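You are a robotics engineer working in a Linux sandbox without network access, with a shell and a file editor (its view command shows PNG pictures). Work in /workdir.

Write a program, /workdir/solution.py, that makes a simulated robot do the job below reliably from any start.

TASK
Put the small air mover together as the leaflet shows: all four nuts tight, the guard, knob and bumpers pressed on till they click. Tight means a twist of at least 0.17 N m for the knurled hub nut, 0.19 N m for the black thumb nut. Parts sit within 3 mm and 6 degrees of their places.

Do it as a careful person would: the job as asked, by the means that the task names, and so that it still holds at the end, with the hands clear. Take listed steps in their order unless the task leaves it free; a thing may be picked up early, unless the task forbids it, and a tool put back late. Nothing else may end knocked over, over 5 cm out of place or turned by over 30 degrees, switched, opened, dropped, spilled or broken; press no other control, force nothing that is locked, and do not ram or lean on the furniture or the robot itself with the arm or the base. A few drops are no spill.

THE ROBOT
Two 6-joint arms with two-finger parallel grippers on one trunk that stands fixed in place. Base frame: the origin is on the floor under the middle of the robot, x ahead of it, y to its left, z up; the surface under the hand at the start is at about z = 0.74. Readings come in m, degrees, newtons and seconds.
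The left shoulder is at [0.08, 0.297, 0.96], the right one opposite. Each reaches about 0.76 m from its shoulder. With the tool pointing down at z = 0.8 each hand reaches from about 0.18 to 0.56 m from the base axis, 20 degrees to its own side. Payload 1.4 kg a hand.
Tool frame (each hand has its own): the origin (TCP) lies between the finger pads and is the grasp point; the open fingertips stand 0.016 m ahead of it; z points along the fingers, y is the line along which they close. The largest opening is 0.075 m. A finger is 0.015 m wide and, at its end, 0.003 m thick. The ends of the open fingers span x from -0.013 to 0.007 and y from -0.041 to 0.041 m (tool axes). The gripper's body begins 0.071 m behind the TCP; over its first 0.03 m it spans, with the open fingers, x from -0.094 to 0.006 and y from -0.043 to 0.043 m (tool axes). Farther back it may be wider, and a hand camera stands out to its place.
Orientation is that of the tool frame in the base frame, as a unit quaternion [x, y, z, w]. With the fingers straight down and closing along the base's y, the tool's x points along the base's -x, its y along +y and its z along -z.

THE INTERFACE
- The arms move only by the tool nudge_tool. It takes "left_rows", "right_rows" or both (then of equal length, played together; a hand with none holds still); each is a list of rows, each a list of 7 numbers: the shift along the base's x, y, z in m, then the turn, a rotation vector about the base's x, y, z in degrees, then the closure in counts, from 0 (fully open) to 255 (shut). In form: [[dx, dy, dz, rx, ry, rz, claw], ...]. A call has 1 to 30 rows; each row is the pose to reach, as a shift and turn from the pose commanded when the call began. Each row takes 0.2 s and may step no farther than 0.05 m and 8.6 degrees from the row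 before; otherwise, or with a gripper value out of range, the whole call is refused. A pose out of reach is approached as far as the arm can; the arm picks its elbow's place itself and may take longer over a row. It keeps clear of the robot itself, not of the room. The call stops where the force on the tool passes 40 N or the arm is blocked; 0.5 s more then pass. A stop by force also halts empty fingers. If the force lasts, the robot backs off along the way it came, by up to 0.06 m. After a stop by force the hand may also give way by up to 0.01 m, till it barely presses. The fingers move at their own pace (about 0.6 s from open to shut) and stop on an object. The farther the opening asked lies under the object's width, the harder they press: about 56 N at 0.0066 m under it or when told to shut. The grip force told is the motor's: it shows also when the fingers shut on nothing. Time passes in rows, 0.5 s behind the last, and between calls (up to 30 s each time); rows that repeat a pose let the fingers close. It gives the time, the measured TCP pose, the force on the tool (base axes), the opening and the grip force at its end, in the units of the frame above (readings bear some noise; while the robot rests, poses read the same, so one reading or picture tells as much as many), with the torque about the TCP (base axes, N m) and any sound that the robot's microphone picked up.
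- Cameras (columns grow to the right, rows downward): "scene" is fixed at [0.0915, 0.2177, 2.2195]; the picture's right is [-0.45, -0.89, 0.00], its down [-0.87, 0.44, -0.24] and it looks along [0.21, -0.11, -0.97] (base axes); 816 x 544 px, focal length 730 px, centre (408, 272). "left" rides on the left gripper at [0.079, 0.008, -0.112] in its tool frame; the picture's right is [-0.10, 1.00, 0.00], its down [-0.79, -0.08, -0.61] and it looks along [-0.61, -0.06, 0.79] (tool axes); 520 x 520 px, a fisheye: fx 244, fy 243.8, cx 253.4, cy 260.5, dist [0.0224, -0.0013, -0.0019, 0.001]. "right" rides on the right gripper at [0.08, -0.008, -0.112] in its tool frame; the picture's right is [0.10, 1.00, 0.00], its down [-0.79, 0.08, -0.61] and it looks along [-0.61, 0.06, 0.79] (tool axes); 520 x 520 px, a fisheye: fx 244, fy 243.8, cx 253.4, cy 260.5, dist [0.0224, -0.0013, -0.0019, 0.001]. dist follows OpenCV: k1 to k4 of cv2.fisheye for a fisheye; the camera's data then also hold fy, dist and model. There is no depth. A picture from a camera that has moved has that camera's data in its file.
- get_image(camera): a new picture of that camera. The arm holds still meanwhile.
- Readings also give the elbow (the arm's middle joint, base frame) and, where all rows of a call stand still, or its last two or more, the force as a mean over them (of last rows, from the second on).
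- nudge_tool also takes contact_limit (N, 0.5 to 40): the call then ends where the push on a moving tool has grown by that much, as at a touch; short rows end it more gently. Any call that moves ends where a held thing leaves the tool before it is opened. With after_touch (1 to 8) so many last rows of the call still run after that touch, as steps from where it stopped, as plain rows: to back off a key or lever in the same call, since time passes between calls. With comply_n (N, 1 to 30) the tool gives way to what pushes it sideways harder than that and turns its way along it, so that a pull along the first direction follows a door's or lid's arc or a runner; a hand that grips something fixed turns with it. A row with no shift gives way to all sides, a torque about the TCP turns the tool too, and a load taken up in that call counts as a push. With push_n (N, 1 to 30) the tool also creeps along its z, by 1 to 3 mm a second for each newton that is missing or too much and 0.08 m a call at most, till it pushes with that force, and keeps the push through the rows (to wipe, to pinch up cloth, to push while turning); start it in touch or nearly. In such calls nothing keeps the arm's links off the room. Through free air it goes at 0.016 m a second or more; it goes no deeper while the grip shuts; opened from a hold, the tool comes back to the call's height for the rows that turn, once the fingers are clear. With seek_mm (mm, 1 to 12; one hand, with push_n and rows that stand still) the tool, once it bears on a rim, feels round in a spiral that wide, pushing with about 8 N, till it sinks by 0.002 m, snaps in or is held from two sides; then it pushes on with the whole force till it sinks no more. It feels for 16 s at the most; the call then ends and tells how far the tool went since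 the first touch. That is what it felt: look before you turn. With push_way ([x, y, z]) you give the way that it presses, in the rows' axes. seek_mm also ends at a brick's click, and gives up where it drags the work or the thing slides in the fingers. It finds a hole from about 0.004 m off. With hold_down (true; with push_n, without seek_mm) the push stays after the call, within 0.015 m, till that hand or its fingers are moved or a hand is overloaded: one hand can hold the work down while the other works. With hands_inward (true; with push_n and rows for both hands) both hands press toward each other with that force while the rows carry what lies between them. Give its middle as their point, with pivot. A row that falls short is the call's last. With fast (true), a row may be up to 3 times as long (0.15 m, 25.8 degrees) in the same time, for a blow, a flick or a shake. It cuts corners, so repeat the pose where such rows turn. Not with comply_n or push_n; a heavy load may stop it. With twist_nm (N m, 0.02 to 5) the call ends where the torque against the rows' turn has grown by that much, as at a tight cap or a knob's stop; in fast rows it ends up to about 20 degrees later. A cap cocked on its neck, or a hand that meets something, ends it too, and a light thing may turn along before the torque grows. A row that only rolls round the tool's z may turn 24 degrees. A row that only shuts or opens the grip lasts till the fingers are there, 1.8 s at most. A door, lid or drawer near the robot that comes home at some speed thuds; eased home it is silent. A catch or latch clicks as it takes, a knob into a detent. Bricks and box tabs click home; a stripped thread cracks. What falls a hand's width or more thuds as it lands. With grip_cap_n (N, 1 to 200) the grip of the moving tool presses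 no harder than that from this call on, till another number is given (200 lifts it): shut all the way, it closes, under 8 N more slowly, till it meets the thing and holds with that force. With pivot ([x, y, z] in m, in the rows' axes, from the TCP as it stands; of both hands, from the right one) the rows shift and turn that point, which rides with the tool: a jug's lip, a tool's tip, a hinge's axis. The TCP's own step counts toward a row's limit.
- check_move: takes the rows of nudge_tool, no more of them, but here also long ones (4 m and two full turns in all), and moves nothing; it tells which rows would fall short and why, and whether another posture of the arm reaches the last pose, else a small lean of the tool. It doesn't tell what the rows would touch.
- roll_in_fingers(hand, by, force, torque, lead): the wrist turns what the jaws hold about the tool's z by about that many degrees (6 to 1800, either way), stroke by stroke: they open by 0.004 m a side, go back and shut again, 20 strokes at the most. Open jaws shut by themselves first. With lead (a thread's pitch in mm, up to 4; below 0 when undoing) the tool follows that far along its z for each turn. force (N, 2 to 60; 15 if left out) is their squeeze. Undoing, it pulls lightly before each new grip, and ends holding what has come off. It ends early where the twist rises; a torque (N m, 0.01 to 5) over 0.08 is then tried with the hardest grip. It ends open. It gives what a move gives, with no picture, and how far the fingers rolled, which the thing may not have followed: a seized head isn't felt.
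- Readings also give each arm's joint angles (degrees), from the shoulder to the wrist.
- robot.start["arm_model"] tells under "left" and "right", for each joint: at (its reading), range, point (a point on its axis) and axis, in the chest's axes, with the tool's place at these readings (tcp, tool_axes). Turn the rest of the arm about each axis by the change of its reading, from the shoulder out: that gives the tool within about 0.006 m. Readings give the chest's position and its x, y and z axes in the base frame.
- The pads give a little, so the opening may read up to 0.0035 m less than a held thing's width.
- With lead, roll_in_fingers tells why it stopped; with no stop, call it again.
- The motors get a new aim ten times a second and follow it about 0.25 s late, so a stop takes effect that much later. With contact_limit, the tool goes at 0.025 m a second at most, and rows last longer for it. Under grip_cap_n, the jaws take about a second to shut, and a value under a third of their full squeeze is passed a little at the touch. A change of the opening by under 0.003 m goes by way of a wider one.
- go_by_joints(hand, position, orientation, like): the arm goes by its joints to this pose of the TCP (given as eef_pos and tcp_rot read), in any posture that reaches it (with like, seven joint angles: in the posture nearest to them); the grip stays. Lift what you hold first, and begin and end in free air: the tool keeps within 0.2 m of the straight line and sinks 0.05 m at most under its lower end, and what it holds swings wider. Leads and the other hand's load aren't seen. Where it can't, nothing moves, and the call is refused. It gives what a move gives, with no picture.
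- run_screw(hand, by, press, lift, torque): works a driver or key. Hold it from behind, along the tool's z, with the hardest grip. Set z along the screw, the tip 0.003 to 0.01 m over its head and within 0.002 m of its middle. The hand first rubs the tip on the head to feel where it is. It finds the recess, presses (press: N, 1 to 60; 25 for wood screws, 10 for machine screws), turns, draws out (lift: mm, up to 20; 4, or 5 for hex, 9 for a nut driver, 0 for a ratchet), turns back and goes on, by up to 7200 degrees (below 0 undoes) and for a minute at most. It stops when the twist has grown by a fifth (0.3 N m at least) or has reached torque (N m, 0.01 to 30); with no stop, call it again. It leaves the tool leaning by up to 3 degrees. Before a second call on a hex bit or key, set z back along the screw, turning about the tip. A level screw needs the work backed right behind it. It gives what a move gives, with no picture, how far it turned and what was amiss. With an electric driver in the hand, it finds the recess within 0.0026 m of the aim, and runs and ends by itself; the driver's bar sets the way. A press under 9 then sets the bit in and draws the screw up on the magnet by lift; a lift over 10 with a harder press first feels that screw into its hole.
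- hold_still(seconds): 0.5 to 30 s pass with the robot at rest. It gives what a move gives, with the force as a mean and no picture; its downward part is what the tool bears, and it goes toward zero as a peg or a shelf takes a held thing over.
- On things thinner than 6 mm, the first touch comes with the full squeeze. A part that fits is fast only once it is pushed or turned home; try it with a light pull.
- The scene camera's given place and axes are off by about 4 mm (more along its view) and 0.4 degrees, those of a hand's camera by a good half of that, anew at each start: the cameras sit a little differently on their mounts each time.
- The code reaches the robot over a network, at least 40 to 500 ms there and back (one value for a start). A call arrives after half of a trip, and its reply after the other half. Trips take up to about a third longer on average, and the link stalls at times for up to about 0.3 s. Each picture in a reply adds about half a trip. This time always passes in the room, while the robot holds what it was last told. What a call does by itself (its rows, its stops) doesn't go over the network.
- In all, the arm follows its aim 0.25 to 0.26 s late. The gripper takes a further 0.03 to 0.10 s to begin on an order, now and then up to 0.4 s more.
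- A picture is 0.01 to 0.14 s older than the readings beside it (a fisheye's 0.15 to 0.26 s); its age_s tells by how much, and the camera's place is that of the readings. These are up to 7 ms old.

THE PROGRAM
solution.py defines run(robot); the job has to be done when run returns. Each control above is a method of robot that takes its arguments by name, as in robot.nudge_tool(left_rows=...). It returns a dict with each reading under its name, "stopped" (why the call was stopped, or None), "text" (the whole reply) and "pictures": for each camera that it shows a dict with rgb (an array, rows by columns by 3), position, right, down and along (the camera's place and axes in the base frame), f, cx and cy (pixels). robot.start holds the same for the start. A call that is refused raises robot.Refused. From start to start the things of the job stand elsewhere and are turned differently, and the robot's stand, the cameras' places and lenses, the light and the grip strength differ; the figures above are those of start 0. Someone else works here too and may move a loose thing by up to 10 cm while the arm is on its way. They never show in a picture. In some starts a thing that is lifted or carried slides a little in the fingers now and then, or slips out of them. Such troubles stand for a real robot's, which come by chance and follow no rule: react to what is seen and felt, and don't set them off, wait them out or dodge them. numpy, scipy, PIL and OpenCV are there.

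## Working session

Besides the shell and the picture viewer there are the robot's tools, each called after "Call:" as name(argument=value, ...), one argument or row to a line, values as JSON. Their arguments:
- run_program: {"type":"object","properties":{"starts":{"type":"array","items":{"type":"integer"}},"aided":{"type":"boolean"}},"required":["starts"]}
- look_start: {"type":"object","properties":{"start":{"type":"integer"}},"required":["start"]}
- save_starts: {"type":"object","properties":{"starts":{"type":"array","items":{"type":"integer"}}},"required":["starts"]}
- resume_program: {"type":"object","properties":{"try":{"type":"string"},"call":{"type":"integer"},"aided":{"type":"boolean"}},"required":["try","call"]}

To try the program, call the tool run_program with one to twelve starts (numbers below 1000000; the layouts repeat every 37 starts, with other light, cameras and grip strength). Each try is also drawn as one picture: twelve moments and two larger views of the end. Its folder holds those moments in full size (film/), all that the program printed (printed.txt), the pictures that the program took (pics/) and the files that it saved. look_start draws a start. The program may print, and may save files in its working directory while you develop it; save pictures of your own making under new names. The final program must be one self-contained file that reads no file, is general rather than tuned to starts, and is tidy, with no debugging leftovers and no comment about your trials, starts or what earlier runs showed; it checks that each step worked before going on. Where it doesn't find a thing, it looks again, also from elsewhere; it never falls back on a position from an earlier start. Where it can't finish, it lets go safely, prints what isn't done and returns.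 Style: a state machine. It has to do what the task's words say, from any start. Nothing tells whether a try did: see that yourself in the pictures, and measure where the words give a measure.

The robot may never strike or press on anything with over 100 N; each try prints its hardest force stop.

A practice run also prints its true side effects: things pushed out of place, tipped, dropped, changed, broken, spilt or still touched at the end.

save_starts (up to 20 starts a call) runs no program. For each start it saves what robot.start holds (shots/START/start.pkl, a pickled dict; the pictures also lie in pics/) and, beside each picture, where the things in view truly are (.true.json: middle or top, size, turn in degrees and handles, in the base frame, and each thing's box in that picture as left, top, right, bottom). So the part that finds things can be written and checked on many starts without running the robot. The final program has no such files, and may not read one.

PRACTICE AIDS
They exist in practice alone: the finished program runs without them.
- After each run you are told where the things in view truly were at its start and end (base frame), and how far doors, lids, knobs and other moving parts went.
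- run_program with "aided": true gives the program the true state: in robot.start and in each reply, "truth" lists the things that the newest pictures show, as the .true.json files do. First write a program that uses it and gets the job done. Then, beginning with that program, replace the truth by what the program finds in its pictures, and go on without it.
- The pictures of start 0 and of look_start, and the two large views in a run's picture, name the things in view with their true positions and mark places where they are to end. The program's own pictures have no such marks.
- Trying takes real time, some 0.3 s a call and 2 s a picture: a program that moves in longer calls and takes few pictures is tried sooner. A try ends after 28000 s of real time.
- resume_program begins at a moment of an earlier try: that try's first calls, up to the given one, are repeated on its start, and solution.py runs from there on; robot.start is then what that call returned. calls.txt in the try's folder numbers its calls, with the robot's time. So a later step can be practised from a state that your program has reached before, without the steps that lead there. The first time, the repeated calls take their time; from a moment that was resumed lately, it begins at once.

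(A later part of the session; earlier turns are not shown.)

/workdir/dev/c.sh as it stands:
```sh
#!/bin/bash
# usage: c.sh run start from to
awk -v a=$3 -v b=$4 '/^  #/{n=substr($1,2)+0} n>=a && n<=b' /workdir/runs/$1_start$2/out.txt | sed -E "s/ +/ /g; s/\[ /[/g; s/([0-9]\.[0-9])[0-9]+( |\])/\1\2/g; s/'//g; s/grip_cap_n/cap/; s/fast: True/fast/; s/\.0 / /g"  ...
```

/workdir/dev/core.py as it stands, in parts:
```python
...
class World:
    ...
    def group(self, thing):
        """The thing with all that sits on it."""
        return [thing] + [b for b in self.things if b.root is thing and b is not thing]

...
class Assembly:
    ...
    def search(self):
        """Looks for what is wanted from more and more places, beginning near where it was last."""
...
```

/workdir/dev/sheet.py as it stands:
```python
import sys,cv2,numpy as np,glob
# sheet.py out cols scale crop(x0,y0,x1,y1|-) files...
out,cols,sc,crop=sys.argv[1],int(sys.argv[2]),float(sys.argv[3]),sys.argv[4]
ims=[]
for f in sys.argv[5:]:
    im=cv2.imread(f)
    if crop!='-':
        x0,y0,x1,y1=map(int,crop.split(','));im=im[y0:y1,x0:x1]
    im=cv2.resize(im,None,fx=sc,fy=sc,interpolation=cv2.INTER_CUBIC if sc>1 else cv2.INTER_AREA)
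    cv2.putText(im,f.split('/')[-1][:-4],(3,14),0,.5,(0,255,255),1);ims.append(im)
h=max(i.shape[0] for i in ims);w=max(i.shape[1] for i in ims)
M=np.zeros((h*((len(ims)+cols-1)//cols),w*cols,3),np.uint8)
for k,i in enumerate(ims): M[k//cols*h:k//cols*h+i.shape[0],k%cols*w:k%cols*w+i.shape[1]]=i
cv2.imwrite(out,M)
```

Call:
run_program(
  starts=[0,1,2,3,6,8,10,12,13,15,18,19],
  aided=true,
)

```text
start 0: the program ran to its end; ended at 2032 s after 1158 calls; force stops 0; side effects: none; picture: runs/017_start0/film.png
truly, at the start (base frame, m): lower fan shell middle [0.451, 0.027, 0.792], turned -90.0 degrees; rubber motor mount middle [0.372, 0.235, 0.747], turned 97.0 degrees; rubber motor mount middle [0.33, 0.488, 0.747], turned 113.0 degrees; rubber motor mount middle [0.426, 0.234, 0.747], turned 141.0 degrees; fan motor middle [0.379, -0.174, 0.771], turned -73.0 degrees; white impeller middle [0.569, -0.191, 0.754], turned 30.0 degrees; green capacitor middle [0.732, -0.371, 0.763], turned 116.0 degrees; snout grille middle [0.585, -0.335, 0.784], turned -90.0 degrees; upper fan shell middle [0.572, 0.329, 0.771], turned -85.0 degrees; knurled hub nut middle [0.319, -0.267, 0.747], turned 5.0 degrees; inlet guard middle [0.386, -0.419, 0.753], turned 92.0 degrees; yellow speed knob middle [0.619, 0.111, 0.749], turned 24.0 degrees; black thumb nut middle [0.417, 0.49, 0.748], turned -3.0 degrees; black thumb nut middle [0.362, 0.179, 0.748], turned -93.0 degrees; black thumb nut middle [0.297, 0.062, 0.748], turned -55.0 degrees; rubber bumper middle [0.328, 0.359, 0.749], turned 121.0 degrees
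truly, at the end (base frame, m): lower fan shell middle [0.403, -0.017, 0.792], turned -77.0 degrees; white impeller middle [0.422, 0.01, 0.803], turned 57.0 degrees; green capacitor middle [0.314, -0.037, 0.779], turned 113.0 degrees; snout grille middle [0.503, -0.1, 0.786], turned -77.0 degrees; upper fan shell middle [0.419, -0.014, 0.815], turned -77.0 degrees; inlet guard middle [0.423, 0.01, 0.853], turned 149.0 degrees; yellow speed knob middle [0.324, -0.084, 0.783], turned -78.0 degrees; black thumb nut middle [0.321, 0.023, 0.839], turned -83.0 degrees; black thumb nut middle [0.483, 0.091, 0.839], turned 176.0 degrees; black thumb nut middle [0.436, -0.091, 0.839], turned 66.0 degrees; rubber bumper middle [0.379, -0.048, 0.841], turned -44.0 degrees; rubber bumper middle [0.495, 0.001, 0.841], turned 4.0 degrees; rubber bumper middle [0.364, 0.409, 0.749], turned -26.0 degrees
The air mover is assembled.
@ 1157-1158 t2026+6 cpu0 guard FINISH 
END calls 1158 real 5060 cpu 423

start 1: the program ran to its end; ended at 1796 s after 995 calls; force stops 0; side effects: none; picture: runs/017_start1/film.png
truly, at the start (base frame, m): lower fan shell middle [0.385, -0.078, 0.792], turned -89.0 degrees; rubber motor mount middle [0.308, 0.101, 0.747], turned -76.0 degrees; rubber motor mount middle [0.271, 0.29, 0.747], turned -141.0 degrees; rubber motor mount middle [0.353, 0.097, 0.747], turned -170.0 degrees; fan motor middle [0.307, -0.321, 0.771], turned -140.0 degrees; white impeller middle [0.521, -0.322, 0.754], turned -103.0 degrees; green capacitor middle [0.352, -0.43, 0.763], turned 79.0 degrees; snout grille middle [0.535, -0.435, 0.784], turned -90.0 degrees; upper fan shell middle [0.476, 0.237, 0.771], turned -90.0 degrees; knurled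 hub nut middle [0.403, -0.288, 0.747], turned -176.0 degrees; inlet guard middle [0.392, -0.547, 0.753], turned -70.0 degrees; yellow speed knob middle [0.541, 0.059, 0.749], turned -60.0 degrees; black thumb nut middle [0.3, 0.181, 0.748], turned -179.0 degrees; black thumb nut middle [0.593, 0.074, 0.748], turned 66.0 degrees; black thumb nut middle [0.437, 0.084, 0.748], turned -37.0 degrees; rubber bumper middle [0.243, 0.154, 0.749], turned -41.0 degrees
truly, at the end (base frame, m): lower fan shell middle [0.385, -0.077, 0.792], turned -88.0 degrees; fan motor middle [0.419, -0.054, 0.792], turned -89.0 degrees; white impeller middle [0.408, -0.054, 0.803], turned -65.0 degrees; green capacitor middle [0.294, -0.08, 0.779], turned 121.0 degrees; snout grille middle [0.466, -0.178, 0.786], turned -88.0 degrees; upper fan shell middle [0.401, -0.077, 0.815], turned -88.0 degrees; knurled hub nut middle [0.408, -0.054, 0.819], turned -172.0 degrees; inlet guard middle [0.409, -0.055, 0.853], turned 8.0 degrees; yellow speed knob middle [0.295, -0.128, 0.783], turned -83.0 degrees; black thumb nut middle [0.311, -0.022, 0.839], turned 148.0 degrees; black thumb nut middle [0.484, 0.014, 0.839], turned 25.0 degrees; black thumb nut middle [0.403, -0.156, 0.839], turned -21.0 degrees; rubber bumper middle [0.393, 0.017, 0.841], turned -129.0 degrees; rubber bumper middle [0.354, -0.104, 0.841], turned 107.0 degrees; rubber bumper middle [0.478, -0.077, 0.841], turned -132.0 degrees
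The air mover is assembled.
@ 994-995 t1790+6 cpu0 guard FINISH 
END calls 995 real 4552 cpu 349

start 2: the program ran to its end; ended at 2089 s after 910 calls; force stops 0; side effects: none; picture: runs/017_start2/film.png
truly, at the start (base frame, m): lower fan shell middle [0.574, -0.033, 0.792], turned 177.0 degrees; rubber motor mount middle [0.379, 0.4, 0.747], turned 134.0 degrees; rubber motor mount middle [0.481, 0.368, 0.747], turned 123.0 degrees; rubber motor mount middle [0.436, 0.113, 0.747], turned -180.0 degrees; fan motor middle [0.409, -0.299, 0.771], turned 176.0 degrees; white impeller middle [0.581, -0.266, 0.754], turned -17.0 degrees; green capacitor middle [0.567, -0.475, 0.763], turned 1.0 degrees; snout grille middle [0.635, -0.435, 0.784], turned -90.0 degrees; upper fan shell middle [0.582, 0.222, 0.771], turned -92.0 degrees; knurled hub nut middle [0.337, -0.09, 0.747], turned -179.0 degrees; inlet guard middle [0.467, -0.457, 0.753], turned -179.0 degrees; yellow speed knob middle [0.392, 0.205, 0.749], turned 92.0 degrees; black thumb nut middle [0.414, -0.087, 0.748], turned -70.0 degrees; black thumb nut middle [0.425, 0.282, 0.748], turned 129.0 degrees; black thumb nut middle [0.39, 0.045, 0.748], turned 64.0 degrees; rubber bumper middle [0.435, 0.409, 0.749], turned -52.0 degrees
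truly, at the end (base frame, m): lower fan shell middle [0.451, -0.012, 0.792], turned 93.0 degrees; fan motor middle [0.434, -0.045, 0.792], turned -148.0 degrees; white impeller middle [0.428, -0.036, 0.803], turned 6.0 degrees; green capacitor middle [0.543, -0.007, 0.779], turned 70.0 degrees; upper fan shell middle [0.435, -0.013, 0.815], turned 93.0 degrees; knurled hub nut middle [0.428, -0.036, 0.819], turned 179.0 degrees; inlet guard middle [0.428, -0.036, 0.853], turned -111.0 degrees; yellow speed knob middle [0.54, 0.04, 0.783], turned 94.0 degrees; black thumb nut middle [0.354, -0.106, 0.839], turned -40.0 degrees; black thumb nut middle [0.526, -0.066, 0.839], turned 81.0 degrees; black thumb nut middle [0.431, 0.066, 0.839], turned -96.0 degrees; rubber bumper middle [0.481, 0.014, 0.841], turned -55.0 degrees; rubber bumper middle [0.358, -0.015, 0.841], turned -113.0 degrees; rubber bumper middle [0.444, -0.107, 0.841], turned -4.0 degrees
The air mover is assembled.
@ 909-910 t2082+7 cpu0 guard FINISH 
END calls 910 real 4656 cpu 377

start 3: the program ran to its end; ended at 1420 s after 652 calls; force stops 0; side effects: none; picture: runs/017_start3/film.png
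truly, at the start (base frame, m): lower fan shell middle [0.533, -0.123, 0.792], turned 88.0 degrees; rubber motor mount middle [0.54, 0.242, 0.747], turned 80.0 degrees; rubber motor mount middle [0.363, -0.094, 0.747], turned -58.0 degrees; rubber motor mount middle [0.301, -0.057, 0.747], turned -155.0 degrees; fan motor middle [0.325, -0.522, 0.771], turned -55.0 degrees; white impeller middle [0.431, -0.33, 0.754], turned 86.0 degrees; green capacitor middle [0.318, -0.391, 0.763], turned -68.0 degrees; snout grille middle [0.585, -0.485, 0.784], turned -90.0 degrees; upper fan shell middle [0.707, 0.205, 0.771], turned -3.0 degrees; knurled hub nut middle [0.318, -0.323, 0.747], turned -12.0 degrees; inlet guard middle [0.492, -0.568, 0.753], turned 81.0 degrees; yellow speed knob middle [0.372, -0.173, 0.749], turned -139.0 degrees; black thumb nut middle [0.446, 0.271, 0.748], turned 121.0 degrees; black thumb nut middle [0.351, 0.028, 0.748], turned -84.0 degrees; black thumb nut middle [0.479, 0.093, 0.748], turned 58.0 degrees; rubber bumper middle [0.36, 0.096, 0.749], turned -7.0 degrees
truly, at the end (base frame, m): lower fan shell middle [0.405, -0.079, 0.792], turned -29.0 degrees; rubber motor mount middle [0.418, -0.083, 0.754], turned 54.0 degrees; fan motor middle [0.402, -0.038, 0.792], turned -29.0 degrees; white impeller middle [0.396, -0.047, 0.803], turned 124.0 degrees; green capacitor middle [0.359, -0.159, 0.779], turned 8.0 degrees; snout grille middle [0.533, -0.062, 0.786], turned -29.0 degrees; upper fan shell middle [0.41, -0.067, 0.839], turned -30.0 degrees; inlet guard middle [0.492, -0.568, 0.753], turned 81.0 degrees; yellow speed knob middle [0.402, -0.182, 0.783], turned -35.0 degrees; black thumb nut middle [0.446, 0.271,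 0.748], turned 121.0 degrees; rubber bumper middle [0.296, -0.19, 0.749], turned 90.0 degrees; rubber bumper middle [0.494, 0.239, 0.749], turned 124.0 degrees
Not done: upper, nut, nut, nut, bumper, bumper, bumper, guard
@ 651-652 t1416+4 cpu0 upper FINISH 
END calls 652 real 2984 cpu 473

start 6: the program ran to its end; ended at 1872 s after 914 calls; force stops 0; side effects: none; picture: runs/017_start6/film.png
truly, at the start (base frame, m): lower fan shell middle [0.544, -0.032, 0.792], turned -93.0 degrees; rubber motor mount middle [0.526, 0.438, 0.747], turned -19.0 degrees; rubber motor mount middle [0.65, 0.466, 0.747], turned 143.0 degrees; rubber motor mount middle [0.465, 0.512, 0.747], turned -80.0 degrees; fan motor middle [0.484, -0.245, 0.771], turned 8.0 degrees; white impeller middle [0.645, -0.254, 0.754], turned -110.0 degrees; green capacitor middle [0.401, -0.387, 0.763], turned -18.0 degrees; snout grille middle [0.685, -0.385, 0.784], turned -90.0 degrees; upper fan shell middle [0.62, 0.28, 0.771], turned -86.0 degrees; knurled hub nut middle [0.462, -0.362, 0.747], turned -149.0 degrees; inlet guard middle [0.562, -0.486, 0.753], turned 81.0 degrees; yellow speed knob middle [0.388, 0.067, 0.749], turned 54.0 degrees; black thumb nut middle [0.41, 0.41, 0.748], turned -56.0 degrees; black thumb nut middle [0.598, 0.124, 0.748], turned 30.0 degrees; black thumb nut middle [0.44, 0.137, 0.748], turned -113.0 degrees; rubber bumper middle [0.395, 0.281, 0.749], turned -163.0 degrees
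truly, at the end (base frame, m): lower fan shell middle [0.466, -0.065, 0.792], turned -47.0 degrees; white impeller middle [0.469, -0.032, 0.803], turned -76.0 degrees; green capacitor middle [0.399, -0.127, 0.779], turned 41.0 degrees; upper fan shell middle [0.477, -0.054, 0.815], turned -47.0 degrees; knurled hub nut middle [0.442, -0.055, 0.798], turned 2.0 degrees; inlet guard middle [0.469, -0.032, 0.853], turned 133.0 degrees; yellow speed knob middle [0.432, -0.162, 0.783], turned -40.0 degrees; black thumb nut middle [0.375, -0.072, 0.839], turned -173.0 degrees; black thumb nut middle [0.532, -0.112, 0.839], turned -13.0 degrees; black thumb nut middle [0.481, 0.069, 0.839], turned -178.0 degrees; rubber bumper middle [0.536, -0.003, 0.841], turned -155.0 degrees; rubber bumper middle [0.46, -0.104, 0.841], turned -180.0 degrees; rubber bumper middle [0.41, 0.012, 0.841], turned -122.0 degrees
The air mover is assembled.
@ 913-914 t1866+6 cpu0 guard FINISH 
END calls 914 real 4357 cpu 419

start 8: the program ran to its end; ended at 1855 s after 933 calls; force stops 2, the hardest at 46 N; side effects: none; picture: runs/017_start8/film.png
truly, at the start (base frame, m): lower fan shell middle [0.501, -0.123, 0.792], turned -90.0 degrees; rubber motor mount middle [0.566, 0.165, 0.747], turned -114.0 degrees; rubber motor mount middle [0.406, 0.204, 0.747], turned 12.0 degrees; rubber motor mount middle [0.411, 0.38, 0.747], turned -118.0 degrees; fan motor middle [0.465, -0.353, 0.771], turned -50.0 degrees; white impeller middle [0.632, -0.328, 0.754], turned 92.0 degrees; green capacitor middle [0.754, -0.434, 0.763], turned 176.0 degrees; snout grille middle [0.635, -0.485, 0.784], turned -90.0 degrees; upper fan shell middle [0.647, 0.327, 0.771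], turned 91.0 degrees; knurled hub nut middle [0.349, -0.275, 0.747], turned 154.0 degrees; inlet guard middle [0.492, -0.515, 0.753], turned 51.0 degrees; yellow speed knob middle [0.346, -0.098, 0.749], turned 12.0 degrees; black thumb nut middle [0.502, 0.234, 0.748], turned 136.0 degrees; black thumb nut middle [0.675, 0.155, 0.748], turned 171.0 degrees; black thumb nut middle [0.581, 0.035, 0.748], turned -132.0 degrees; rubber bumper middle [0.381, 0.027, 0.749], turned -48.0 degrees
truly, at the end (base frame, m): lower fan shell middle [0.439, -0.035, 0.792], turned -46.0 degrees; fan motor middle [0.449, 0.005, 0.792], turned -46.0 degrees; white impeller middle [0.441, -0.002, 0.803], turned 137.0 degrees; green capacitor middle [0.372, -0.098, 0.779], turned -124.0 degrees; upper fan shell middle [0.449, -0.024, 0.815], turned -46.0 degrees; knurled hub nut middle [0.417, -0.023, 0.798], turned 90.0 degrees; inlet guard middle [0.44, -0.002, 0.853], turned 121.0 degrees; yellow speed knob middle [0.405, -0.132, 0.783], turned -44.0 degrees; black thumb nut middle [0.452, 0.1, 0.839], turned 123.0 degrees; black thumb nut middle [0.347, -0.042, 0.839], turned 167.0 degrees; black thumb nut middle [0.504, -0.081, 0.839], turned -155.0 degrees; rubber bumper middle [0.432, -0.074, 0.841], turned -100.0 degrees; rubber bumper middle [0.507, 0.028, 0.841], turned 141.0 degrees; rubber bumper middle [0.381, 0.042, 0.841], turned -60.0 degrees
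The air mover is assembled.
@ 932-933 t1848+6 cpu0 guard FINISH 
END calls 933 real 4122 cpu 409

start 10: the program ran to its end; ended at 1873 s after 899 calls; force stops 0; side effects: none; picture: runs/017_start10/film.png
truly, at the start (base frame, m): lower fan shell middle [0.645, -0.118, 0.792], turned 178.0 degrees; rubber motor mount middle [0.461, 0.35, 0.747], turned -100.0 degrees; rubber motor mount middle [0.655, 0.366, 0.747], turned 138.0 degrees; rubber motor mount middle [0.44, 0.061, 0.747], turned 72.0 degrees; fan motor middle [0.487, -0.318, 0.771], turned 86.0 degrees; white impeller middle [0.631, -0.351, 0.754], turned -179.0 degrees; green capacitor middle [0.519, -0.424, 0.763], turned -64.0 degrees; snout grille middle [0.685, -0.435, 0.784], turned -90.0 degrees; upper fan shell middle [0.673, 0.21, 0.771], turned -173.0 degrees; knurled hub nut middle [0.48, -0.103, 0.747], turned 96.0 degrees; inlet guard middle [0.476, -0.563, 0.753], turned -80.0 degrees; yellow speed knob middle [0.582, 0.052, 0.749], turned -175.0 degrees; black thumb nut middle [0.467, 0.267, 0.748], turned -176.0 degrees; black thumb nut middle [0.397, -0.1, 0.748], turned -125.0 degrees; black thumb nut middle [0.441, 0.447, 0.748], turned -133.0 degrees; rubber bumper middle [0.502, 0.446, 0.749], turned 50.0 degrees
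truly, at the end (base frame, m): lower fan shell middle [0.489, -0.102, 0.792], turned -170.0 degrees; white impeller middle [0.516, -0.122, 0.803], turned -148.0 degrees; green capacitor middle [0.474, -0.012, 0.779], turned 27.0 degrees; snout grille middle [0.401, -0.197, 0.786], turned 10.0 degrees; upper fan shell middle [0.493, -0.118, 0.815], turned -170.0 degrees; knurled hub nut middle [0.516, -0.122, 0.819], turned 26.0 degrees; inlet guard middle [0.516, -0.122, 0.853], turned -24.0 degrees; yellow speed knob middle [0.426, -0.02, 0.783], turned -172.0 degrees; black thumb nut middle [0.594, -0.187, 0.839], turned 126.0 degrees; black thumb nut middle [0.414, -0.131, 0.839], turned -175.0 degrees; black thumb nut middle [0.533, -0.021, 0.839], turned 112.0 degrees; rubber bumper middle [0.46, -0.076, 0.841], turned -10.0 degrees; rubber bumper middle [0.585, -0.097, 0.841], turned -41.0 degrees; rubber bumper middle [0.504, -0.194, 0.841], turned -154.0 degrees
The air mover is assembled.
@ 898-899 t1867+6 cpu0 guard FINISH 
END calls 899 real 4409 cpu 298

start 12: the program ran to its end; ended at 1698 s after 866 calls; force stops 0; side effects: none; picture: runs/017_start12/film.png
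truly, at the start (base frame, m): lower fan shell middle [0.589, -0.16, 0.792], turned 72.0 degrees; rubber motor mount middle [0.431, 0.219, 0.747], turned -163.0 degrees; rubber motor mount middle [0.481, 0.2, 0.747], turned 26.0 degrees; rubber motor mount middle [0.486, 0.094, 0.747], turned -89.0 degrees; fan motor middle [0.469, -0.398, 0.771], turned 0.0 degrees; white impeller middle [0.651, -0.41, 0.754], turned -23.0 degrees; green capacitor middle [0.399, -0.313, 0.763], turned 67.0 degrees; snout grille middle [0.685, -0.535, 0.784], turned -90.0 degrees; upper fan shell middle [0.726, 0.192, 0.771], turned 17.0 degrees; knurled hub nut middle [0.421, -0.578, 0.747], turned 110.0 degrees; inlet guard middle [0.565, -0.592, 0.753], turned 60.0 degrees; yellow speed knob middle [0.415, -0.224, 0.749], turned 93.0 degrees; black thumb nut middle [0.401, 0.096, 0.748], turned 16.0 degrees; black thumb nut middle [0.539, 0.274, 0.748], turned 75.0 degrees; black thumb nut middle [0.379, -0.119, 0.748], turned -69.0 degrees; rubber bumper middle [0.604, 0.03, 0.749], turned 25.0 degrees
truly, at the end (base frame, m): lower fan shell middle [0.455, -0.1, 0.792], turned -36.0 degrees; white impeller middle [0.451, -0.067, 0.803], turned 19.0 degrees; green capacitor middle [0.4, -0.174, 0.779], turned 97.0 degrees; snout grille middle [0.584, -0.098, 0.786], turned -36.0 degrees; upper fan shell middle [0.464, -0.087, 0.815], turned -37.0 degrees; inlet guard middle [0.451, -0.067, 0.853], turned 124.0 degrees; yellow speed knob middle [0.438, -0.202, 0.783], turned -26.0 degrees; black thumb nut middle [0.527, -0.134, 0.839], turned -88.0 degrees; black thumb nut middle [0.444, 0.035, 0.839], turned -42.0 degrees; rubber bumper middle [0.512, -0.026, 0.841],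 turned 68.0 degrees; rubber bumper middle [0.455, -0.139, 0.841], turned -118.0 degrees; rubber bumper middle [0.385, -0.034, 0.841], turned 141.0 degrees
The air mover is assembled.
@ 865-866 t1692+6 cpu0 guard FINISH 
END calls 866 real 3898 cpu 292

start 13: the program ran to its end; ended at 791 s after 323 calls; force stops 0; side effects: none; picture: runs/017_start13/film.png
truly, at the start (base frame, m): lower fan shell middle [0.482, -0.138, 0.792], turned -89.0 degrees; rubber motor mount middle [0.438, 0.041, 0.747], turned 60.0 degrees; rubber motor mount middle [0.383, 0.295, 0.747], turned 87.0 degrees; fan motor middle [0.409, -0.335, 0.771], turned -20.0 degrees; white impeller middle [0.639, -0.37, 0.754], turned -81.0 degrees; green capacitor middle [0.565, -0.56, 0.763], turned 161.0 degrees; snout grille middle [0.635, -0.485, 0.784], turned -90.0 degrees; upper fan shell middle [0.576, 0.187, 0.771], turned -90.0 degrees; knurled hub nut middle [0.4, -0.446, 0.747], turned -121.0 degrees; inlet guard middle [0.495, -0.472, 0.753], turned -90.0 degrees; yellow speed knob middle [0.422, 0.172, 0.749], turned -66.0 degrees; black thumb nut middle [0.434, 0.234, 0.748], turned 99.0 degrees; black thumb nut middle [0.41, 0.349, 0.748], turned 56.0 degrees; black thumb nut middle [0.669, -0.033, 0.748], turned 6.0 degrees; rubber bumper middle [0.381, 0.04, 0.749], turned -69.0 degrees; rubber bumper middle [0.542, 0.044, 0.749], turned -60.0 degrees
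truly, at the end (base frame, m): lower fan shell middle [0.454, -0.159, 0.792], turned -50.0 degrees; rubber motor mount middle [0.465, -0.168, 0.754], turned 177.0 degrees; rubber motor mount middle [0.49, -0.099, 0.754], turned 58.0 degrees; rubber motor mount middle [0.419, -0.112, 0.754], turned 47.0 degrees; fan motor middle [0.409, -0.335, 0.771], turned -20.0 degrees; white impeller middle [0.639, -0.37, 0.754], turned -81.0 degrees; green capacitor middle [0.565, -0.56, 0.763], turned 161.0 degrees; snout grille middle [0.635, -0.485, 0.784], turned -90.0 degrees; upper fan shell middle [0.576, 0.187, 0.771], turned -90.0 degrees; knurled hub nut middle [0.4, -0.446, 0.747], turned -121.0 degrees; inlet guard middle [0.495, -0.472, 0.753], turned -90.0 degrees; yellow speed knob middle [0.422, 0.172, 0.749], turned -66.0 degrees; black thumb nut middle [0.434, 0.234, 0.748], turned 99.0 degrees; black thumb nut middle [0.41, 0.349, 0.748], turned 56.0 degrees; black thumb nut middle [0.669, -0.033, 0.748], turned 6.0 degrees; rubber bumper middle [0.381, 0.04, 0.749], turned -69.0 degrees
Not done: motor, impeller, hub nut, knob, capacitor, grille, upper, nut, nut, nut, bumper, bumper, bumper, guard
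@ 322-323 t784+7 cpu0 motor FINISH 
END calls 323 real 1696 cpu 285

start 15: the program ran to its end; ended at 1492 s after 770 calls; force stops 0; side effects: none; picture: runs/017_start15/film.png
truly, at the start (base frame, m): lower fan shell middle [0.527, -0.033, 0.792], turned 178.0 degrees; rubber motor mount middle [0.351, 0.535, 0.747], turned 79.0 degrees; rubber motor mount middle [0.385, 0.381, 0.747], turned -66.0 degrees; rubber motor mount middle [0.326, 0.009, 0.747], turned 171.0 degrees; fan motor middle [0.411, -0.273, 0.771], turned 80.0 degrees; white impeller middle [0.568, -0.271, 0.754], turned -79.0 degrees; green capacitor middle [0.327, -0.391, 0.763], turned -67.0 degrees; snout grille middle [0.585, -0.385, 0.784], turned -90.0 degrees; upper fan shell middle [0.63, 0.396, 0.771], turned 161.0 degrees; knurled hub nut middle [0.315, -0.208, 0.747], turned -92.0 degrees; inlet guard middle [0.435, -0.458, 0.753], turned -176.0 degrees; yellow speed knob middle [0.312, 0.108, 0.749], turned 14.0 degrees; black thumb nut middle [0.366, 0.104, 0.748], turned 43.0 degrees; black thumb nut middle [0.37, 0.298, 0.748], turned -13.0 degrees; black thumb nut middle [0.446, 0.252, 0.748], turned 53.0 degrees; rubber bumper middle [0.454, 0.404, 0.749], turned 56.0 degrees
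truly, at the end (base frame, m): lower fan shell middle [0.402, -0.02, 0.792], turned -92.0 degrees; white impeller middle [0.428, 0.001, 0.803], turned -34.0 degrees; green capacitor middle [0.31, -0.017, 0.779], turned -38.0 degrees; snout grille middle [0.477, -0.126, 0.786], turned -92.0 degrees; upper fan shell middle [0.418, -0.021, 0.815], turned -92.0 degrees; knurled hub nut middle [0.427, 0.001, 0.819], turned -97.0 degrees; inlet guard middle [0.427, 0.002, 0.853], turned -118.0 degrees; yellow speed knob middle [0.309, -0.064, 0.783], turned -95.0 degrees; black thumb nut middle [0.415, -0.1, 0.839], turned -40.0 degrees; black thumb nut middle [0.333, 0.04, 0.839], turned -158.0 degrees; rubber bumper middle [0.37, -0.044, 0.841], turned 73.0 degrees; rubber bumper middle [0.417, 0.074, 0.841], turned 116.0 degrees
The air mover is assembled.
@ 769-770 t1486+6 cpu0 guard FINISH 
END calls 770 real 3523 cpu 278

start 18: the program ran to its end; ended at 1436 s after 751 calls; force stops 0; side effects: none; picture: runs/017_start18/film.png
truly, at the start (base frame, m): lower fan shell middle [0.555, -0.122, 0.792], turned -89.0 degrees; rubber motor mount middle [0.468, 0.057, 0.747], turned -171.0 degrees; rubber motor mount middle [0.553, 0.328, 0.747], turned 163.0 degrees; rubber motor mount middle [0.424, 0.071, 0.747], turned -161.0 degrees; fan motor middle [0.441, -0.306, 0.771], turned -75.0 degrees; white impeller middle [0.627, -0.335, 0.754], turned -95.0 degrees; green capacitor middle [0.587, -0.491, 0.763], turned -105.0 degrees; snout grille middle [0.685, -0.485, 0.784], turned -90.0 degrees; upper fan shell middle [0.667, 0.158, 0.771], turned -101.0 degrees; knurled hub nut middle [0.524, -0.419, 0.747], turned -62.0 degrees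; inlet guard middle [0.48, -0.562, 0.753], turned 87.0 degrees; yellow speed knob middle [0.491, 0.365, 0.749], turned 40.0 degrees; black thumb nut middle [0.472, 0.266, 0.748], turned 180.0 degrees; black thumb nut middle [0.396, 0.013, 0.748], turned 157.0 degrees; black thumb nut middle [0.379, -0.093, 0.748], turned 147.0 degrees; rubber bumper middle [0.381, 0.243, 0.749], turned -74.0 degrees
truly, at the end (base frame, m): lower fan shell middle [0.466, -0.118, 0.792], turned -42.0 degrees; green capacitor middle [0.403, -0.186, 0.779], turned -46.0 degrees; upper fan shell middle [0.476, -0.107, 0.815], turned -42.0 degrees; inlet guard middle [0.466, -0.085, 0.853], turned 145.0 degrees; yellow speed knob middle [0.439, -0.218, 0.783], turned -29.0 degrees; black thumb nut middle [0.469, 0.016, 0.839], turned 87.0 degrees; black thumb nut middle [0.535, -0.161, 0.839], turned 83.0 degrees; black thumb nut middle [0.375, -0.133, 0.839], turned 100.0 degrees; rubber bumper middle [0.463, -0.158, 0.841], turned -66.0 degrees; rubber bumper middle [0.404, -0.046, 0.841], turned 14.0 degrees; rubber bumper middle [0.53, -0.051, 0.841], turned -16.0 degrees
The air mover is assembled.
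@ 750-751 t1431+5 cpu0 guard FINISH 
END calls 751 real 3337 cpu 254

start 19: the program ran to its end; ended at 1550 s after 789 calls; force stops 0; side effects: none; picture: runs/017_start19/film.png
truly, at the start (base frame, m): lower fan shell middle [0.593, 0.077, 0.792], turned -10.0 degrees; rubber motor mount middle [0.447, 0.513, 0.747], turned -33.0 degrees; rubber motor mount middle [0.46, 0.369, 0.747], turned -139.0 degrees; fan motor middle [0.517, -0.178, 0.771], turned 96.0 degrees; white impeller middle [0.672, -0.16, 0.754], turned 100.0 degrees; green capacitor middle [0.537, -0.458, 0.763], turned -79.0 degrees; snout grille middle [0.685, -0.335, 0.784], turned -90.0 degrees; upper fan shell middle [0.641, 0.352, 0.771], turned -93.0 degrees; knurled hub nut middle [0.422, -0.245, 0.747], turned 84.0 degrees; inlet guard middle [0.511, -0.345, 0.753], turned -102.0 degrees; yellow speed knob middle [0.396, 0.425, 0.749], turned 134.0 degrees; black thumb nut middle [0.412, 0.337, 0.748], turned -46.0 degrees; black thumb nut middle [0.491, 0.457, 0.748], turned -107.0 degrees; black thumb nut middle [0.43, 0.077, 0.748], turned -179.0 degrees; rubber bumper middle [0.589, 0.558, 0.749], turned -27.0 degrees; rubber bumper middle [0.438, 0.262, 0.749], turned -20.0 degrees
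truly, at the end (base frame, m): lower fan shell middle [0.476, 0.152, 0.792], turned -46.0 degrees; white impeller middle [0.477, 0.185, 0.803], turned 141.0 degrees; green capacitor middle [0.41, 0.088, 0.779], turned -19.0 degrees; snout grille middle [0.604, 0.132, 0.786], turned -46.0 degrees; upper fan shell middle [0.487, 0.162, 0.815], turned -46.0 degrees; knurled hub nut middle [0.477, 0.184, 0.819], turned 84.0 degrees; inlet guard middle [0.478, 0.184, 0.853], turned -39.0 degrees; yellow speed knob middle [0.443, 0.053, 0.783], turned -42.0 degrees; black thumb nut middle [0.488, 0.286, 0.839], turned 171.0 degrees; black thumb nut middle [0.384, 0.143, 0.839], turned 178.0 degrees; black thumb nut middle [0.542, 0.105, 0.839], turned 144.0 degrees; rubber bumper middle [0.47, 0.112, 0.841], turned -129.0 degrees; rubber bumper middle [0.544, 0.214, 0.841], turned -41.0 degrees; rubber bumper middle [0.418, 0.227, 0.841], turned 119.0 degrees
The air mover is assembled.
@ 788-789 t1545+5 cpu0 guard FINISH 
END calls 789 real 3471 cpu 256
```

```bash
cd /workdir/dev; cat s.sh; for s in 0 1 2 3 6 8 10 12 13 15 18 19; do echo "== $s"; grep -E "^[a-z ]+, [a-z]+: |SKIP|LIMIT" ../runs/017_start$s/out.txt | uniq -c | cut -c1-110; done
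```

```text
#!/bin/bash
# usage: s.sh run start [grep-out pattern]
grep -v '^  #' /workdir/runs/$1_start$2/out.txt | grep -v -E "${3:-REACH $|CARRY $|CHOOSE $|RECOVER $}" | sed -E 's/ +/ /g; s/\[ /[/g; s/ cpu[0-4] / /; s/^@ //; s/([0-9]\.[0-9])[0-9]+( |\])/\1\2/g' | cut -c1-170
== 0
      9 bumper, insert: the part does not go home on its seat
      1 @ SKIP bumper
== 1
      6 bumper, insert: the part does not go home on its seat
== 2
      3 grille, insert: the part does not go home on its seat
      2 grille, release: the part sits askew
== 3
      1 upper, insert: the part has slipped from the fingers
      2 upper, search: the lower is not to be found
== 6
      1 hub nut, release: the part has not stayed on its seat
      2 hub nut, search: the hub nut is not to be found
      1 @ SKIP hub nut
      1 bumper, insert: the part does not go home on its seat
== 8
      1 hub nut, release: the part has not stayed on its seat
      2 hub nut, search: the hub nut is not to be found
      1 @ SKIP hub nut
== 10
      1 upper, carry: the left arm was stopped on its way
== 12
      1 knob, release: the part sits askew
      2 bumper, insert: the part does not go home on its seat
== 13
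      2 motor, search: the motor is not to be found
== 15
== 18
      1 knob, release: the part sits askew
== 19
      1 impeller, carry: the part has slipped from the fingers
```

```bash
cd /workdir/dev; cat > st.py <<'EOF'
import sys,re,glob,collections
run=sys.argv[1]
for f in sorted(glob.glob(f'/workdir/runs/{run}_start*/out.txt'),key=lambda f:int(re.search(r'start(\d+)',f).group(1))):
    s=re.search(r'start(\d+)',f).group(1);T=collections.Counter();seq=[];cur=None
    for l in open(f):
        m=re.match(r'@ (\d+)-(\d+) t(\d+)\+(\d+) cpu(\d+) (.*?) ([A-Z]{4,})( BAD)? ?(.*)',l)
        if not m: continue
        a,b,t,dt,cpu,kind,st,bad,txt=m.groups();T[st]+=int(dt)
        if st in('CHOOSE','ARRANGE') and 'cost' in txt:
            mm=re.match(r'(.*?) ([lr]\d+) cost',txt);cur=[mm.group(1)[:3]+('>' if 'to seat' not in txt else ':')+mm.group(2),''];seq.append(cur)
        elif st=='SEARCH': seq.append([f'S({dt})',''])
        elif st=='SCREW': seq.append([f'scr({dt}s{"!" if bad else ""})',''])
        elif cur is not None and st=='INSERT': cur[1]+='i'+('!' if bad else '')
        elif cur is not None and bad: cur[1]+=f'[{st[:3]}!]'
    print(s,' '.join(a+(b if b!='i' else '') for a,b in seq));print('   ',' '.join(f'{k[:3]}{v}' for k,v in T.items() if v>9))
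EOF
python st.py 017
```

```text
0 low>l20 mou:l10 mou:l0 mou:l10 mot:r10 imp:r20 hub:r10 scr(146s) kno:l30 cap>r52 cap:r10 gri:r20ii upp:l20 nut:r0 scr(158s) nut:l10 scr(139s) nut:l10 scr(198s) bum:l20 bum:l10iiii!iiii!i bum:l10iiii!iiii!i bum:l10iiii!iiii!i bum:l10iiii!iiii!i bum:l20iiii! bum:r0 gua:r10
    SUR73 REA157 GRA157 DRA10 CAR101 ALI318 INS425 REL98 SCR641 REC24
1 mou:r10 mou:l10 mou:l20 mot:r0 mot:r0 imp:r10 hub:r10 scr(141s) kno:l20 cap:r0 gri:r10 upp:l20 nut:l30 scr(150s) nut:l30ii scr(201s) nut:l10 scr(133s) bum>l38 S(17) bum:r10 bum:l10iiii!iiii!i bum:l10iiii!iiii!i bum:l10iiii!iiii!i bum:l20 bum:l20 gua:r10
    SUR66 REA177 GRA138 CAR96 ALI218 INS350 REL91 SCR625 SEA17 REC18
2 hub>r0 nut>r10 nut>l0 low>r20 mou:l0 mou:l20 mou:l10 mot:r10 imp:r20 hub:r10 scr(162s) kno:l20 cap:r30 gri:r30iiii!iiii!iiii!i[REL!] gri:l10i[REL!] gri:l10ii upp:l20 nut:l0 scr(156s) nut:r0 scr(147s) nut:l30 scr(259s) bum:l10 bum>l52 bum:r10 bum:l20 gua:r10 S(4) gua:r10
    SUR118 REA233 GRA206 CAR102 ALI264 INS245 REL142 DRA18 SCR724 REC21
3 kno>r0 kno>r0 mou>r10 mou>l0 nut>l0 low>r20 mou:r10 mou:r0 mou:l20 mot:r0 imp:r10iii hub:r10 scr(152s) kno:r0 cap:r10 gri:r30 upp:l30ii! S(285) S(290)
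    SUR127 REA125 GRA95 CAR56 ALI116 INS87 REL57 DRA19 SCR152 REC10 SEA575
6 low>r30 mou:l20 mou:l10ii mou:l30ii mot:r10 imp:r30 hub:r10ii[REL!] S(236) S(248) kno:r10 cap:r0 gri:r38 upp:l20 nut:l38 scr(178s) nut:l20 scr(146s) nut:l10 scr(144s) bum:l30 bum:l10 bum:l30iiii!i bum:r0ii gua:r20
    SUR133 REA150 GRA129 DRA12 CAR77 ALI141 INS165 REL89 REC13 SEA484 SCR468
8 kno>r0 bum>l0 bum>l10 bum>l0 low>r20 mou:l20 mou:l0iiii mou:l20 mot:r10 imp:r30 hub:r10ii[REL!] S(220) S(231) kno:r0 cap>r59 cap:r10 gri:r38 upp:l10 nut>l52 nut:r20 scr(189s) nut:l10 scr(142s) nut>l38 nut:l10 scr(148s) bum:l30 bum:l0 bum:l20 gua:r20
    SUR58 REA187 GRA178 CAR91 ALI133 INS136 REL109 DRA11 REC10 SEA451 SCR479
10 hub>r10 nut>r0 low>r30 mou:r20iii mou>l0 mou:r20 mou:l30 mot:r10 imp:r30 hub:r10ii scr(172s) kno>l30 kno:l30ii cap:r10 gri:r45ii upp:l38[CAR!] upp:l38 nut:r10 scr(149s) nut>l0 nut:r30 scr(262s) nut:l30 scr(246s) bum:r30 bum>l10 bum:r30 bum:l30 gua:r20
    SUR151 REA223 GRA165 CAR87 ALI147 INS144 REL113 DRA12 SCR829
12 kno>r20 kno>r20 nut>r0 low>r20 low>r20 mou:l20 mou:l20 mou:l20ii mou:l30ii mot:r10 imp:r30 hub:r10 scr(145s) kno:r0i[REL!] cap:r10 gri:r52 upp>l45 upp:l30 nut:r20 scr(214s) nut:l10ii scr(163s) nut:r0 scr(142s) bum:l38 bum:l10iiii!iiii!i bum:l10 bum>l0 bum:r20 gua:r30
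    SUR58 REA201 GRA171 CAR83 ALI168 INS204 REL107 DRA29 SCR664
13 low>r20 mou:r20 mou:l20 mou>l20 mou:r20 S(233) S(230)
    SUR136 REA45 GRA41 DRA12 CAR15 ALI29 INS17 REL20 SEA463
15 mou>l0 low>r20 mou:l10 mou:l0 mou:l10 mot:r10 imp:r20 hub:r10iii scr(142s) kno:r10 cap:r0 gri:r20 upp>l30 upp:l20 nut:r10iii scr(134s) nut:l20 scr(170s) nut:l0 scr(191s) bum>l0 bum:l20 bum:l10 bum:l0 gua:r10
    SUR114 REA178 GRA141 CAR74 ALI122 INS114 REL87 DRA16 SCR637
18 nut>r10 low>r20 mou:l30 mou:l20 mou:l30ii mot:r10 imp:r30 hub:r10 scr(140s) kno>l0 kno:r20i[REL!] cap:r20 gri:r45 upp>l38 upp:l20 nut:r0 scr(214s) nut:l20 scr(160s) nut:r0 scr(127s) bum:r30 S(3) bum:r20 bum:l10 bum>l0 bum:r20 gua:r10
    SUR59 REA186 GRA153 CAR84 ALI105 INS87 REL100 DRA11 SCR641
19 nut>r20 bum>l20 low>l20 low>l20 low>l20 mou:l10 mou:l10 mou>l52 mou:l10 mot>r10 mot:l20 imp>r38[CAR!] S(12) imp>r38 imp:l30 hub>r20 hub:l20 scr(141s) kno:l0 cap:r20 gri:r59 upp:l30 nut:l20 scr(201s) nut:l10 scr(141s) nut:l10 scr(141s) bum:l10 bum:l10 bum:l30 gua>r10 gua:l20
    SUR60 REA215 GRA192 CAR86 ALI115 INS98 REL114 DRA31 SEA12 SCR624
```

```bash
cd /workdir/dev; ./s.sh 017 0 | grep bumper | sed -n 1,26p; ./s.sh 017 1 | grep bumper | sed -n '10,24p'
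```

```text
625-625 t1222+0 bumper CHOOSE bumper l20 cost 5.3 from [0.4 0.1] to seat dyaw -79
629-634 t1234+8 bumper GRASP gap 19.2
635-642 t1244+9 cpu5 bumper ALIGN miss [-0.8 0.5 14.4] skew [0.1 0. ] m0.79/18
642-645 t1253+5 bumper INSERT miss [0.7 0.8 -1.2] skew [0.3 0. ] m0.79/18
645-649 t1259+4 bumper RELEASE miss [0.3 0.0 -0. ] skew [0.2 0. ] m0.82/29 TRUE [25.6 69.3 92. ] yaw 81 tilt 0
649-649 t1263+0 bumper CHOOSE bumper l10 cost 4.0 from [0.3 0.3] to seat dyaw -77
651-655 t1268+6 bumper GRASP gap 18.3
656-659 t1278+4 bumper ALIGN miss [1.0 1.0 12.4] skew [1.1 0. ] m0.76/26
659-666 t1282+11 bumper INSERT miss [0.3 -0.6 12.4] skew [0.2 0. ] m0.76/26
666-669 t1293+4 bumper ALIGN miss [-2.1 1.8 12.3] skew [0.3 0. ] m0.77/27
669-677 t1296+12 bumper INSERT miss [-0.2 0.5 12.2] skew [0.6 0. ] m0.77/27
677-680 t1308+4 bumper ALIGN miss [0.9 0.4 13.5] skew [0.1 0. ] m0.60/28
680-687 t1312+11 bumper INSERT miss [-0.0 -1.9 9.9] skew [0.5 0. ] m0.60/28
687-690 t1323+3 bumper ALIGN miss [0.8 -2.9 16.9] skew [0.6 0. ] m0.70/22
bumper, insert: the part does not go home on its seat
690-695 t1326+8 bumper INSERT BAD miss [1.8 -0.0 -2.5] skew [0.2 0. ] m0.70/22
698-703 t1338+6 bumper ALIGN miss [-1.5 2.3 14.8] skew [0.3 0. ] m0.61/27
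703-707 t1344+7 bumper INSERT miss [-4.4 3.0 10.6] skew [0.1 0. ] m0.61/27
707-710 t1351+3 bumper ALIGN miss [0.4 0.3 15.6] skew [0.2 0. ] m0.65/22
710-717 t1354+11 bumper INSERT miss [1.2 -1.5 11.3] skew [0.5 0. ] m0.65/22
717-720 t1365+4 bumper ALIGN miss [-1.6 0.8 13.1] skew [0.4 0. ] m0.65/26
720-728 t1368+12 bumper INSERT miss [1.9 -1.5 12.5 ] skew [0.6 0. ] m0.65/26
728-731 t1380+4 bumper ALIGN miss [3.3 -2.5 14.5] skew [0.4 0. ] m0.70/21
bumper, insert: the part does not go home on its seat
731-736 t1384+8 bumper INSERT BAD miss [1.0 -1.4 -3.1] skew [0.6 0. ] m0.70/21
739-741 t1397+4 bumper ALIGN miss [0.9 -0.2 7.4] skew [0.1 0. ] m0.78/19
610-611 t1211+3 bumper INSERT miss [0.7 0.3 1.5] skew [0.3 0. ] m0.51/20
611-615 t1213+4 bumper RELEASE miss [0.8 0.1 0. ] skew [0.1 0. ] m0.76/36 TRUE [-213.3 -158.1 0. ] yaw 47 tilt 0
615-615 t1217+0 bumper CHOOSE bumper l10 cost 4.2 from [0.2 0.1] to seat dyaw -88
618-622 t1227+7 bumper GRASP gap 19.0
623-628 t1237+7 cpu5 bumper ALIGN miss [0.1 -0.5 13.2 ] skew [0.6 0. ] m0.77/29
628-635 t1244+10 bumper INSERT miss [1.2 0.9 10.5] skew [0.2 0. ] m0.77/29
635-638 t1254+4 bumper ALIGN miss [-0.4 0.8 14.8] skew [0.3 0. ] m0.70/29
638-646 t1258+12 bumper INSERT miss [1.6 -0.4 11.1] skew [0.7 0. ] m0.70/29
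646-649 t1270+4 bumper ALIGN miss [0.5 -0.4 13.5] skew [0.3 0. ] m0.71/29
649-657 t1273+12 bumper INSERT miss [0.0 0.3 11.0] skew [0.5 0. ] m0.71/29
657-660 t1285+4 bumper ALIGN miss [0.2 -1.3 12.0] skew [0.2 0. ] m0.75/28
bumper, insert: the part does not go home on its seat
660-667 t1289+11 bumper INSERT BAD miss [0.8 -1.8 -5.3] skew [0.1 0. ] m0.75/28
670-673 t1304+4 bumper ALIGN miss [-1.5 3.0 14.4] skew [0.1 0. ] m0.71/24
673-678 t1308+8 bumper INSERT miss [-1.7 4.2 9.7] skew [0.3 0. ] m0.71/24
```

```bash
cd /workdir/dev; ./c.sh 017 0 655 668 150; python sheet.py ../v/a.png 4 0.9 330,400,760,830 ../runs/017_start0/ov/{657,659,667,669}.jpg ../runs/017_start1/ov/{624,628,636,638}.jpg
```

```text
 #655 t1274 l 4r [-1.2 -0.2 27.7] 0d c214 -> [326.5 359.2 784.2] F[0.8 0.7 -2.8] Mz0 g18.3/56 
@ 651-655 t1268+6 cpu0 bumper GRASP gap 18.3
 #656 t1278 l 15r [65.5 -278.1 100.7] 73d c214 -> [391. 81.1 887.8] F[-5.7 2.6 -0.9] Mz0 g18.3/56 
@ 655-656 t1274+4 cpu0 bumper CARRY 
 #657 look l fin0.78/36 low0.59/191 upp0.72/298 imp0.64/14 cap0.85/41 kno0.81/30 hub0.22/8 nut0.75/48 nut0.73/45 bum*0.72/26
 #658 t1282 l 6r [4.6 -1.6 -20.0] 8d c214 -> [394.7 82.1 864.2] F[5.2 -3.9 0.8] Mz0 g18.3/56 
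 #659 look l fin0.74/37 low0.55/210 upp0.68/287 imp0.40/21 kno0.84/18 hub0.28/6 nut0.75/46 nut0.76/45 bum*0.76/26
@ 656-659 t1278+4 cpu4 bumper ALIGN miss [1 1 12.4] skew [1.1 0. ] m0.76/26
 #660 t1286 l 6r [-2.2 -0.4 -14.6] 1d c214 -> [392.2 81. 853.9] F[-1. 0. 1.7] Mz0 g18.3/55 
 #661 t1287 l 3r [-0 0 -3. ] 0d c214 -> [392.3 81.2 851.1] F[-4.6 3.8 3.5] Mz0 g18.3/56 
 #662 t1288 l 3r [-0 0 -3. ] 0d c214 -> [392.3 81.3 850.5] F[-4.1 2. 8.3] Mz-0 g18.3/56 
 #663 t1289 l 3r [-0 0 -3. ] 0d c214 -> [392. 81.4 849.6] F[-0.4 0.6 17.8] Mz0 g18.3/56 
 #664 t1291 l 3r [-0 0 -3. ] 0d c214 -> [392.2 81.8 849.2] F[-0.8 1. 21.1] Mz-0 g18.3/56 
 #665 t1292 l 2r [-2.2 1.3 11.8] 0d c214 -> [391.9 80.8 851.9] F[-3.4 1.3 -0.9] Mz-0 g18.3/56 
 #666 t1293 l 4r [-0 0 14.1] 0d c214 -> [393.1 81. 864.3] F[-1. 0.3 -2.4] Mz-0 g18.3/56 
@ 659-666 t1282+11 cpu0 bumper INSERT miss [0.3 -0.6 12.4] skew [0.2 0. ] m0.76/26
 #667 look l fin0.72/38 low0.54/217 upp0.69/292 imp0.35/23 kno0.83/16 hub0.51/9 nut0.75/46 nut0.76/45 bum*0.75/25
 #668 t1296 l 2r [1.2 0.9 1.4] 2d c214 -> [390.7 83.9 864.2] F[4.2 -4.1 -0.2] Mz0 g18.3/56 
```

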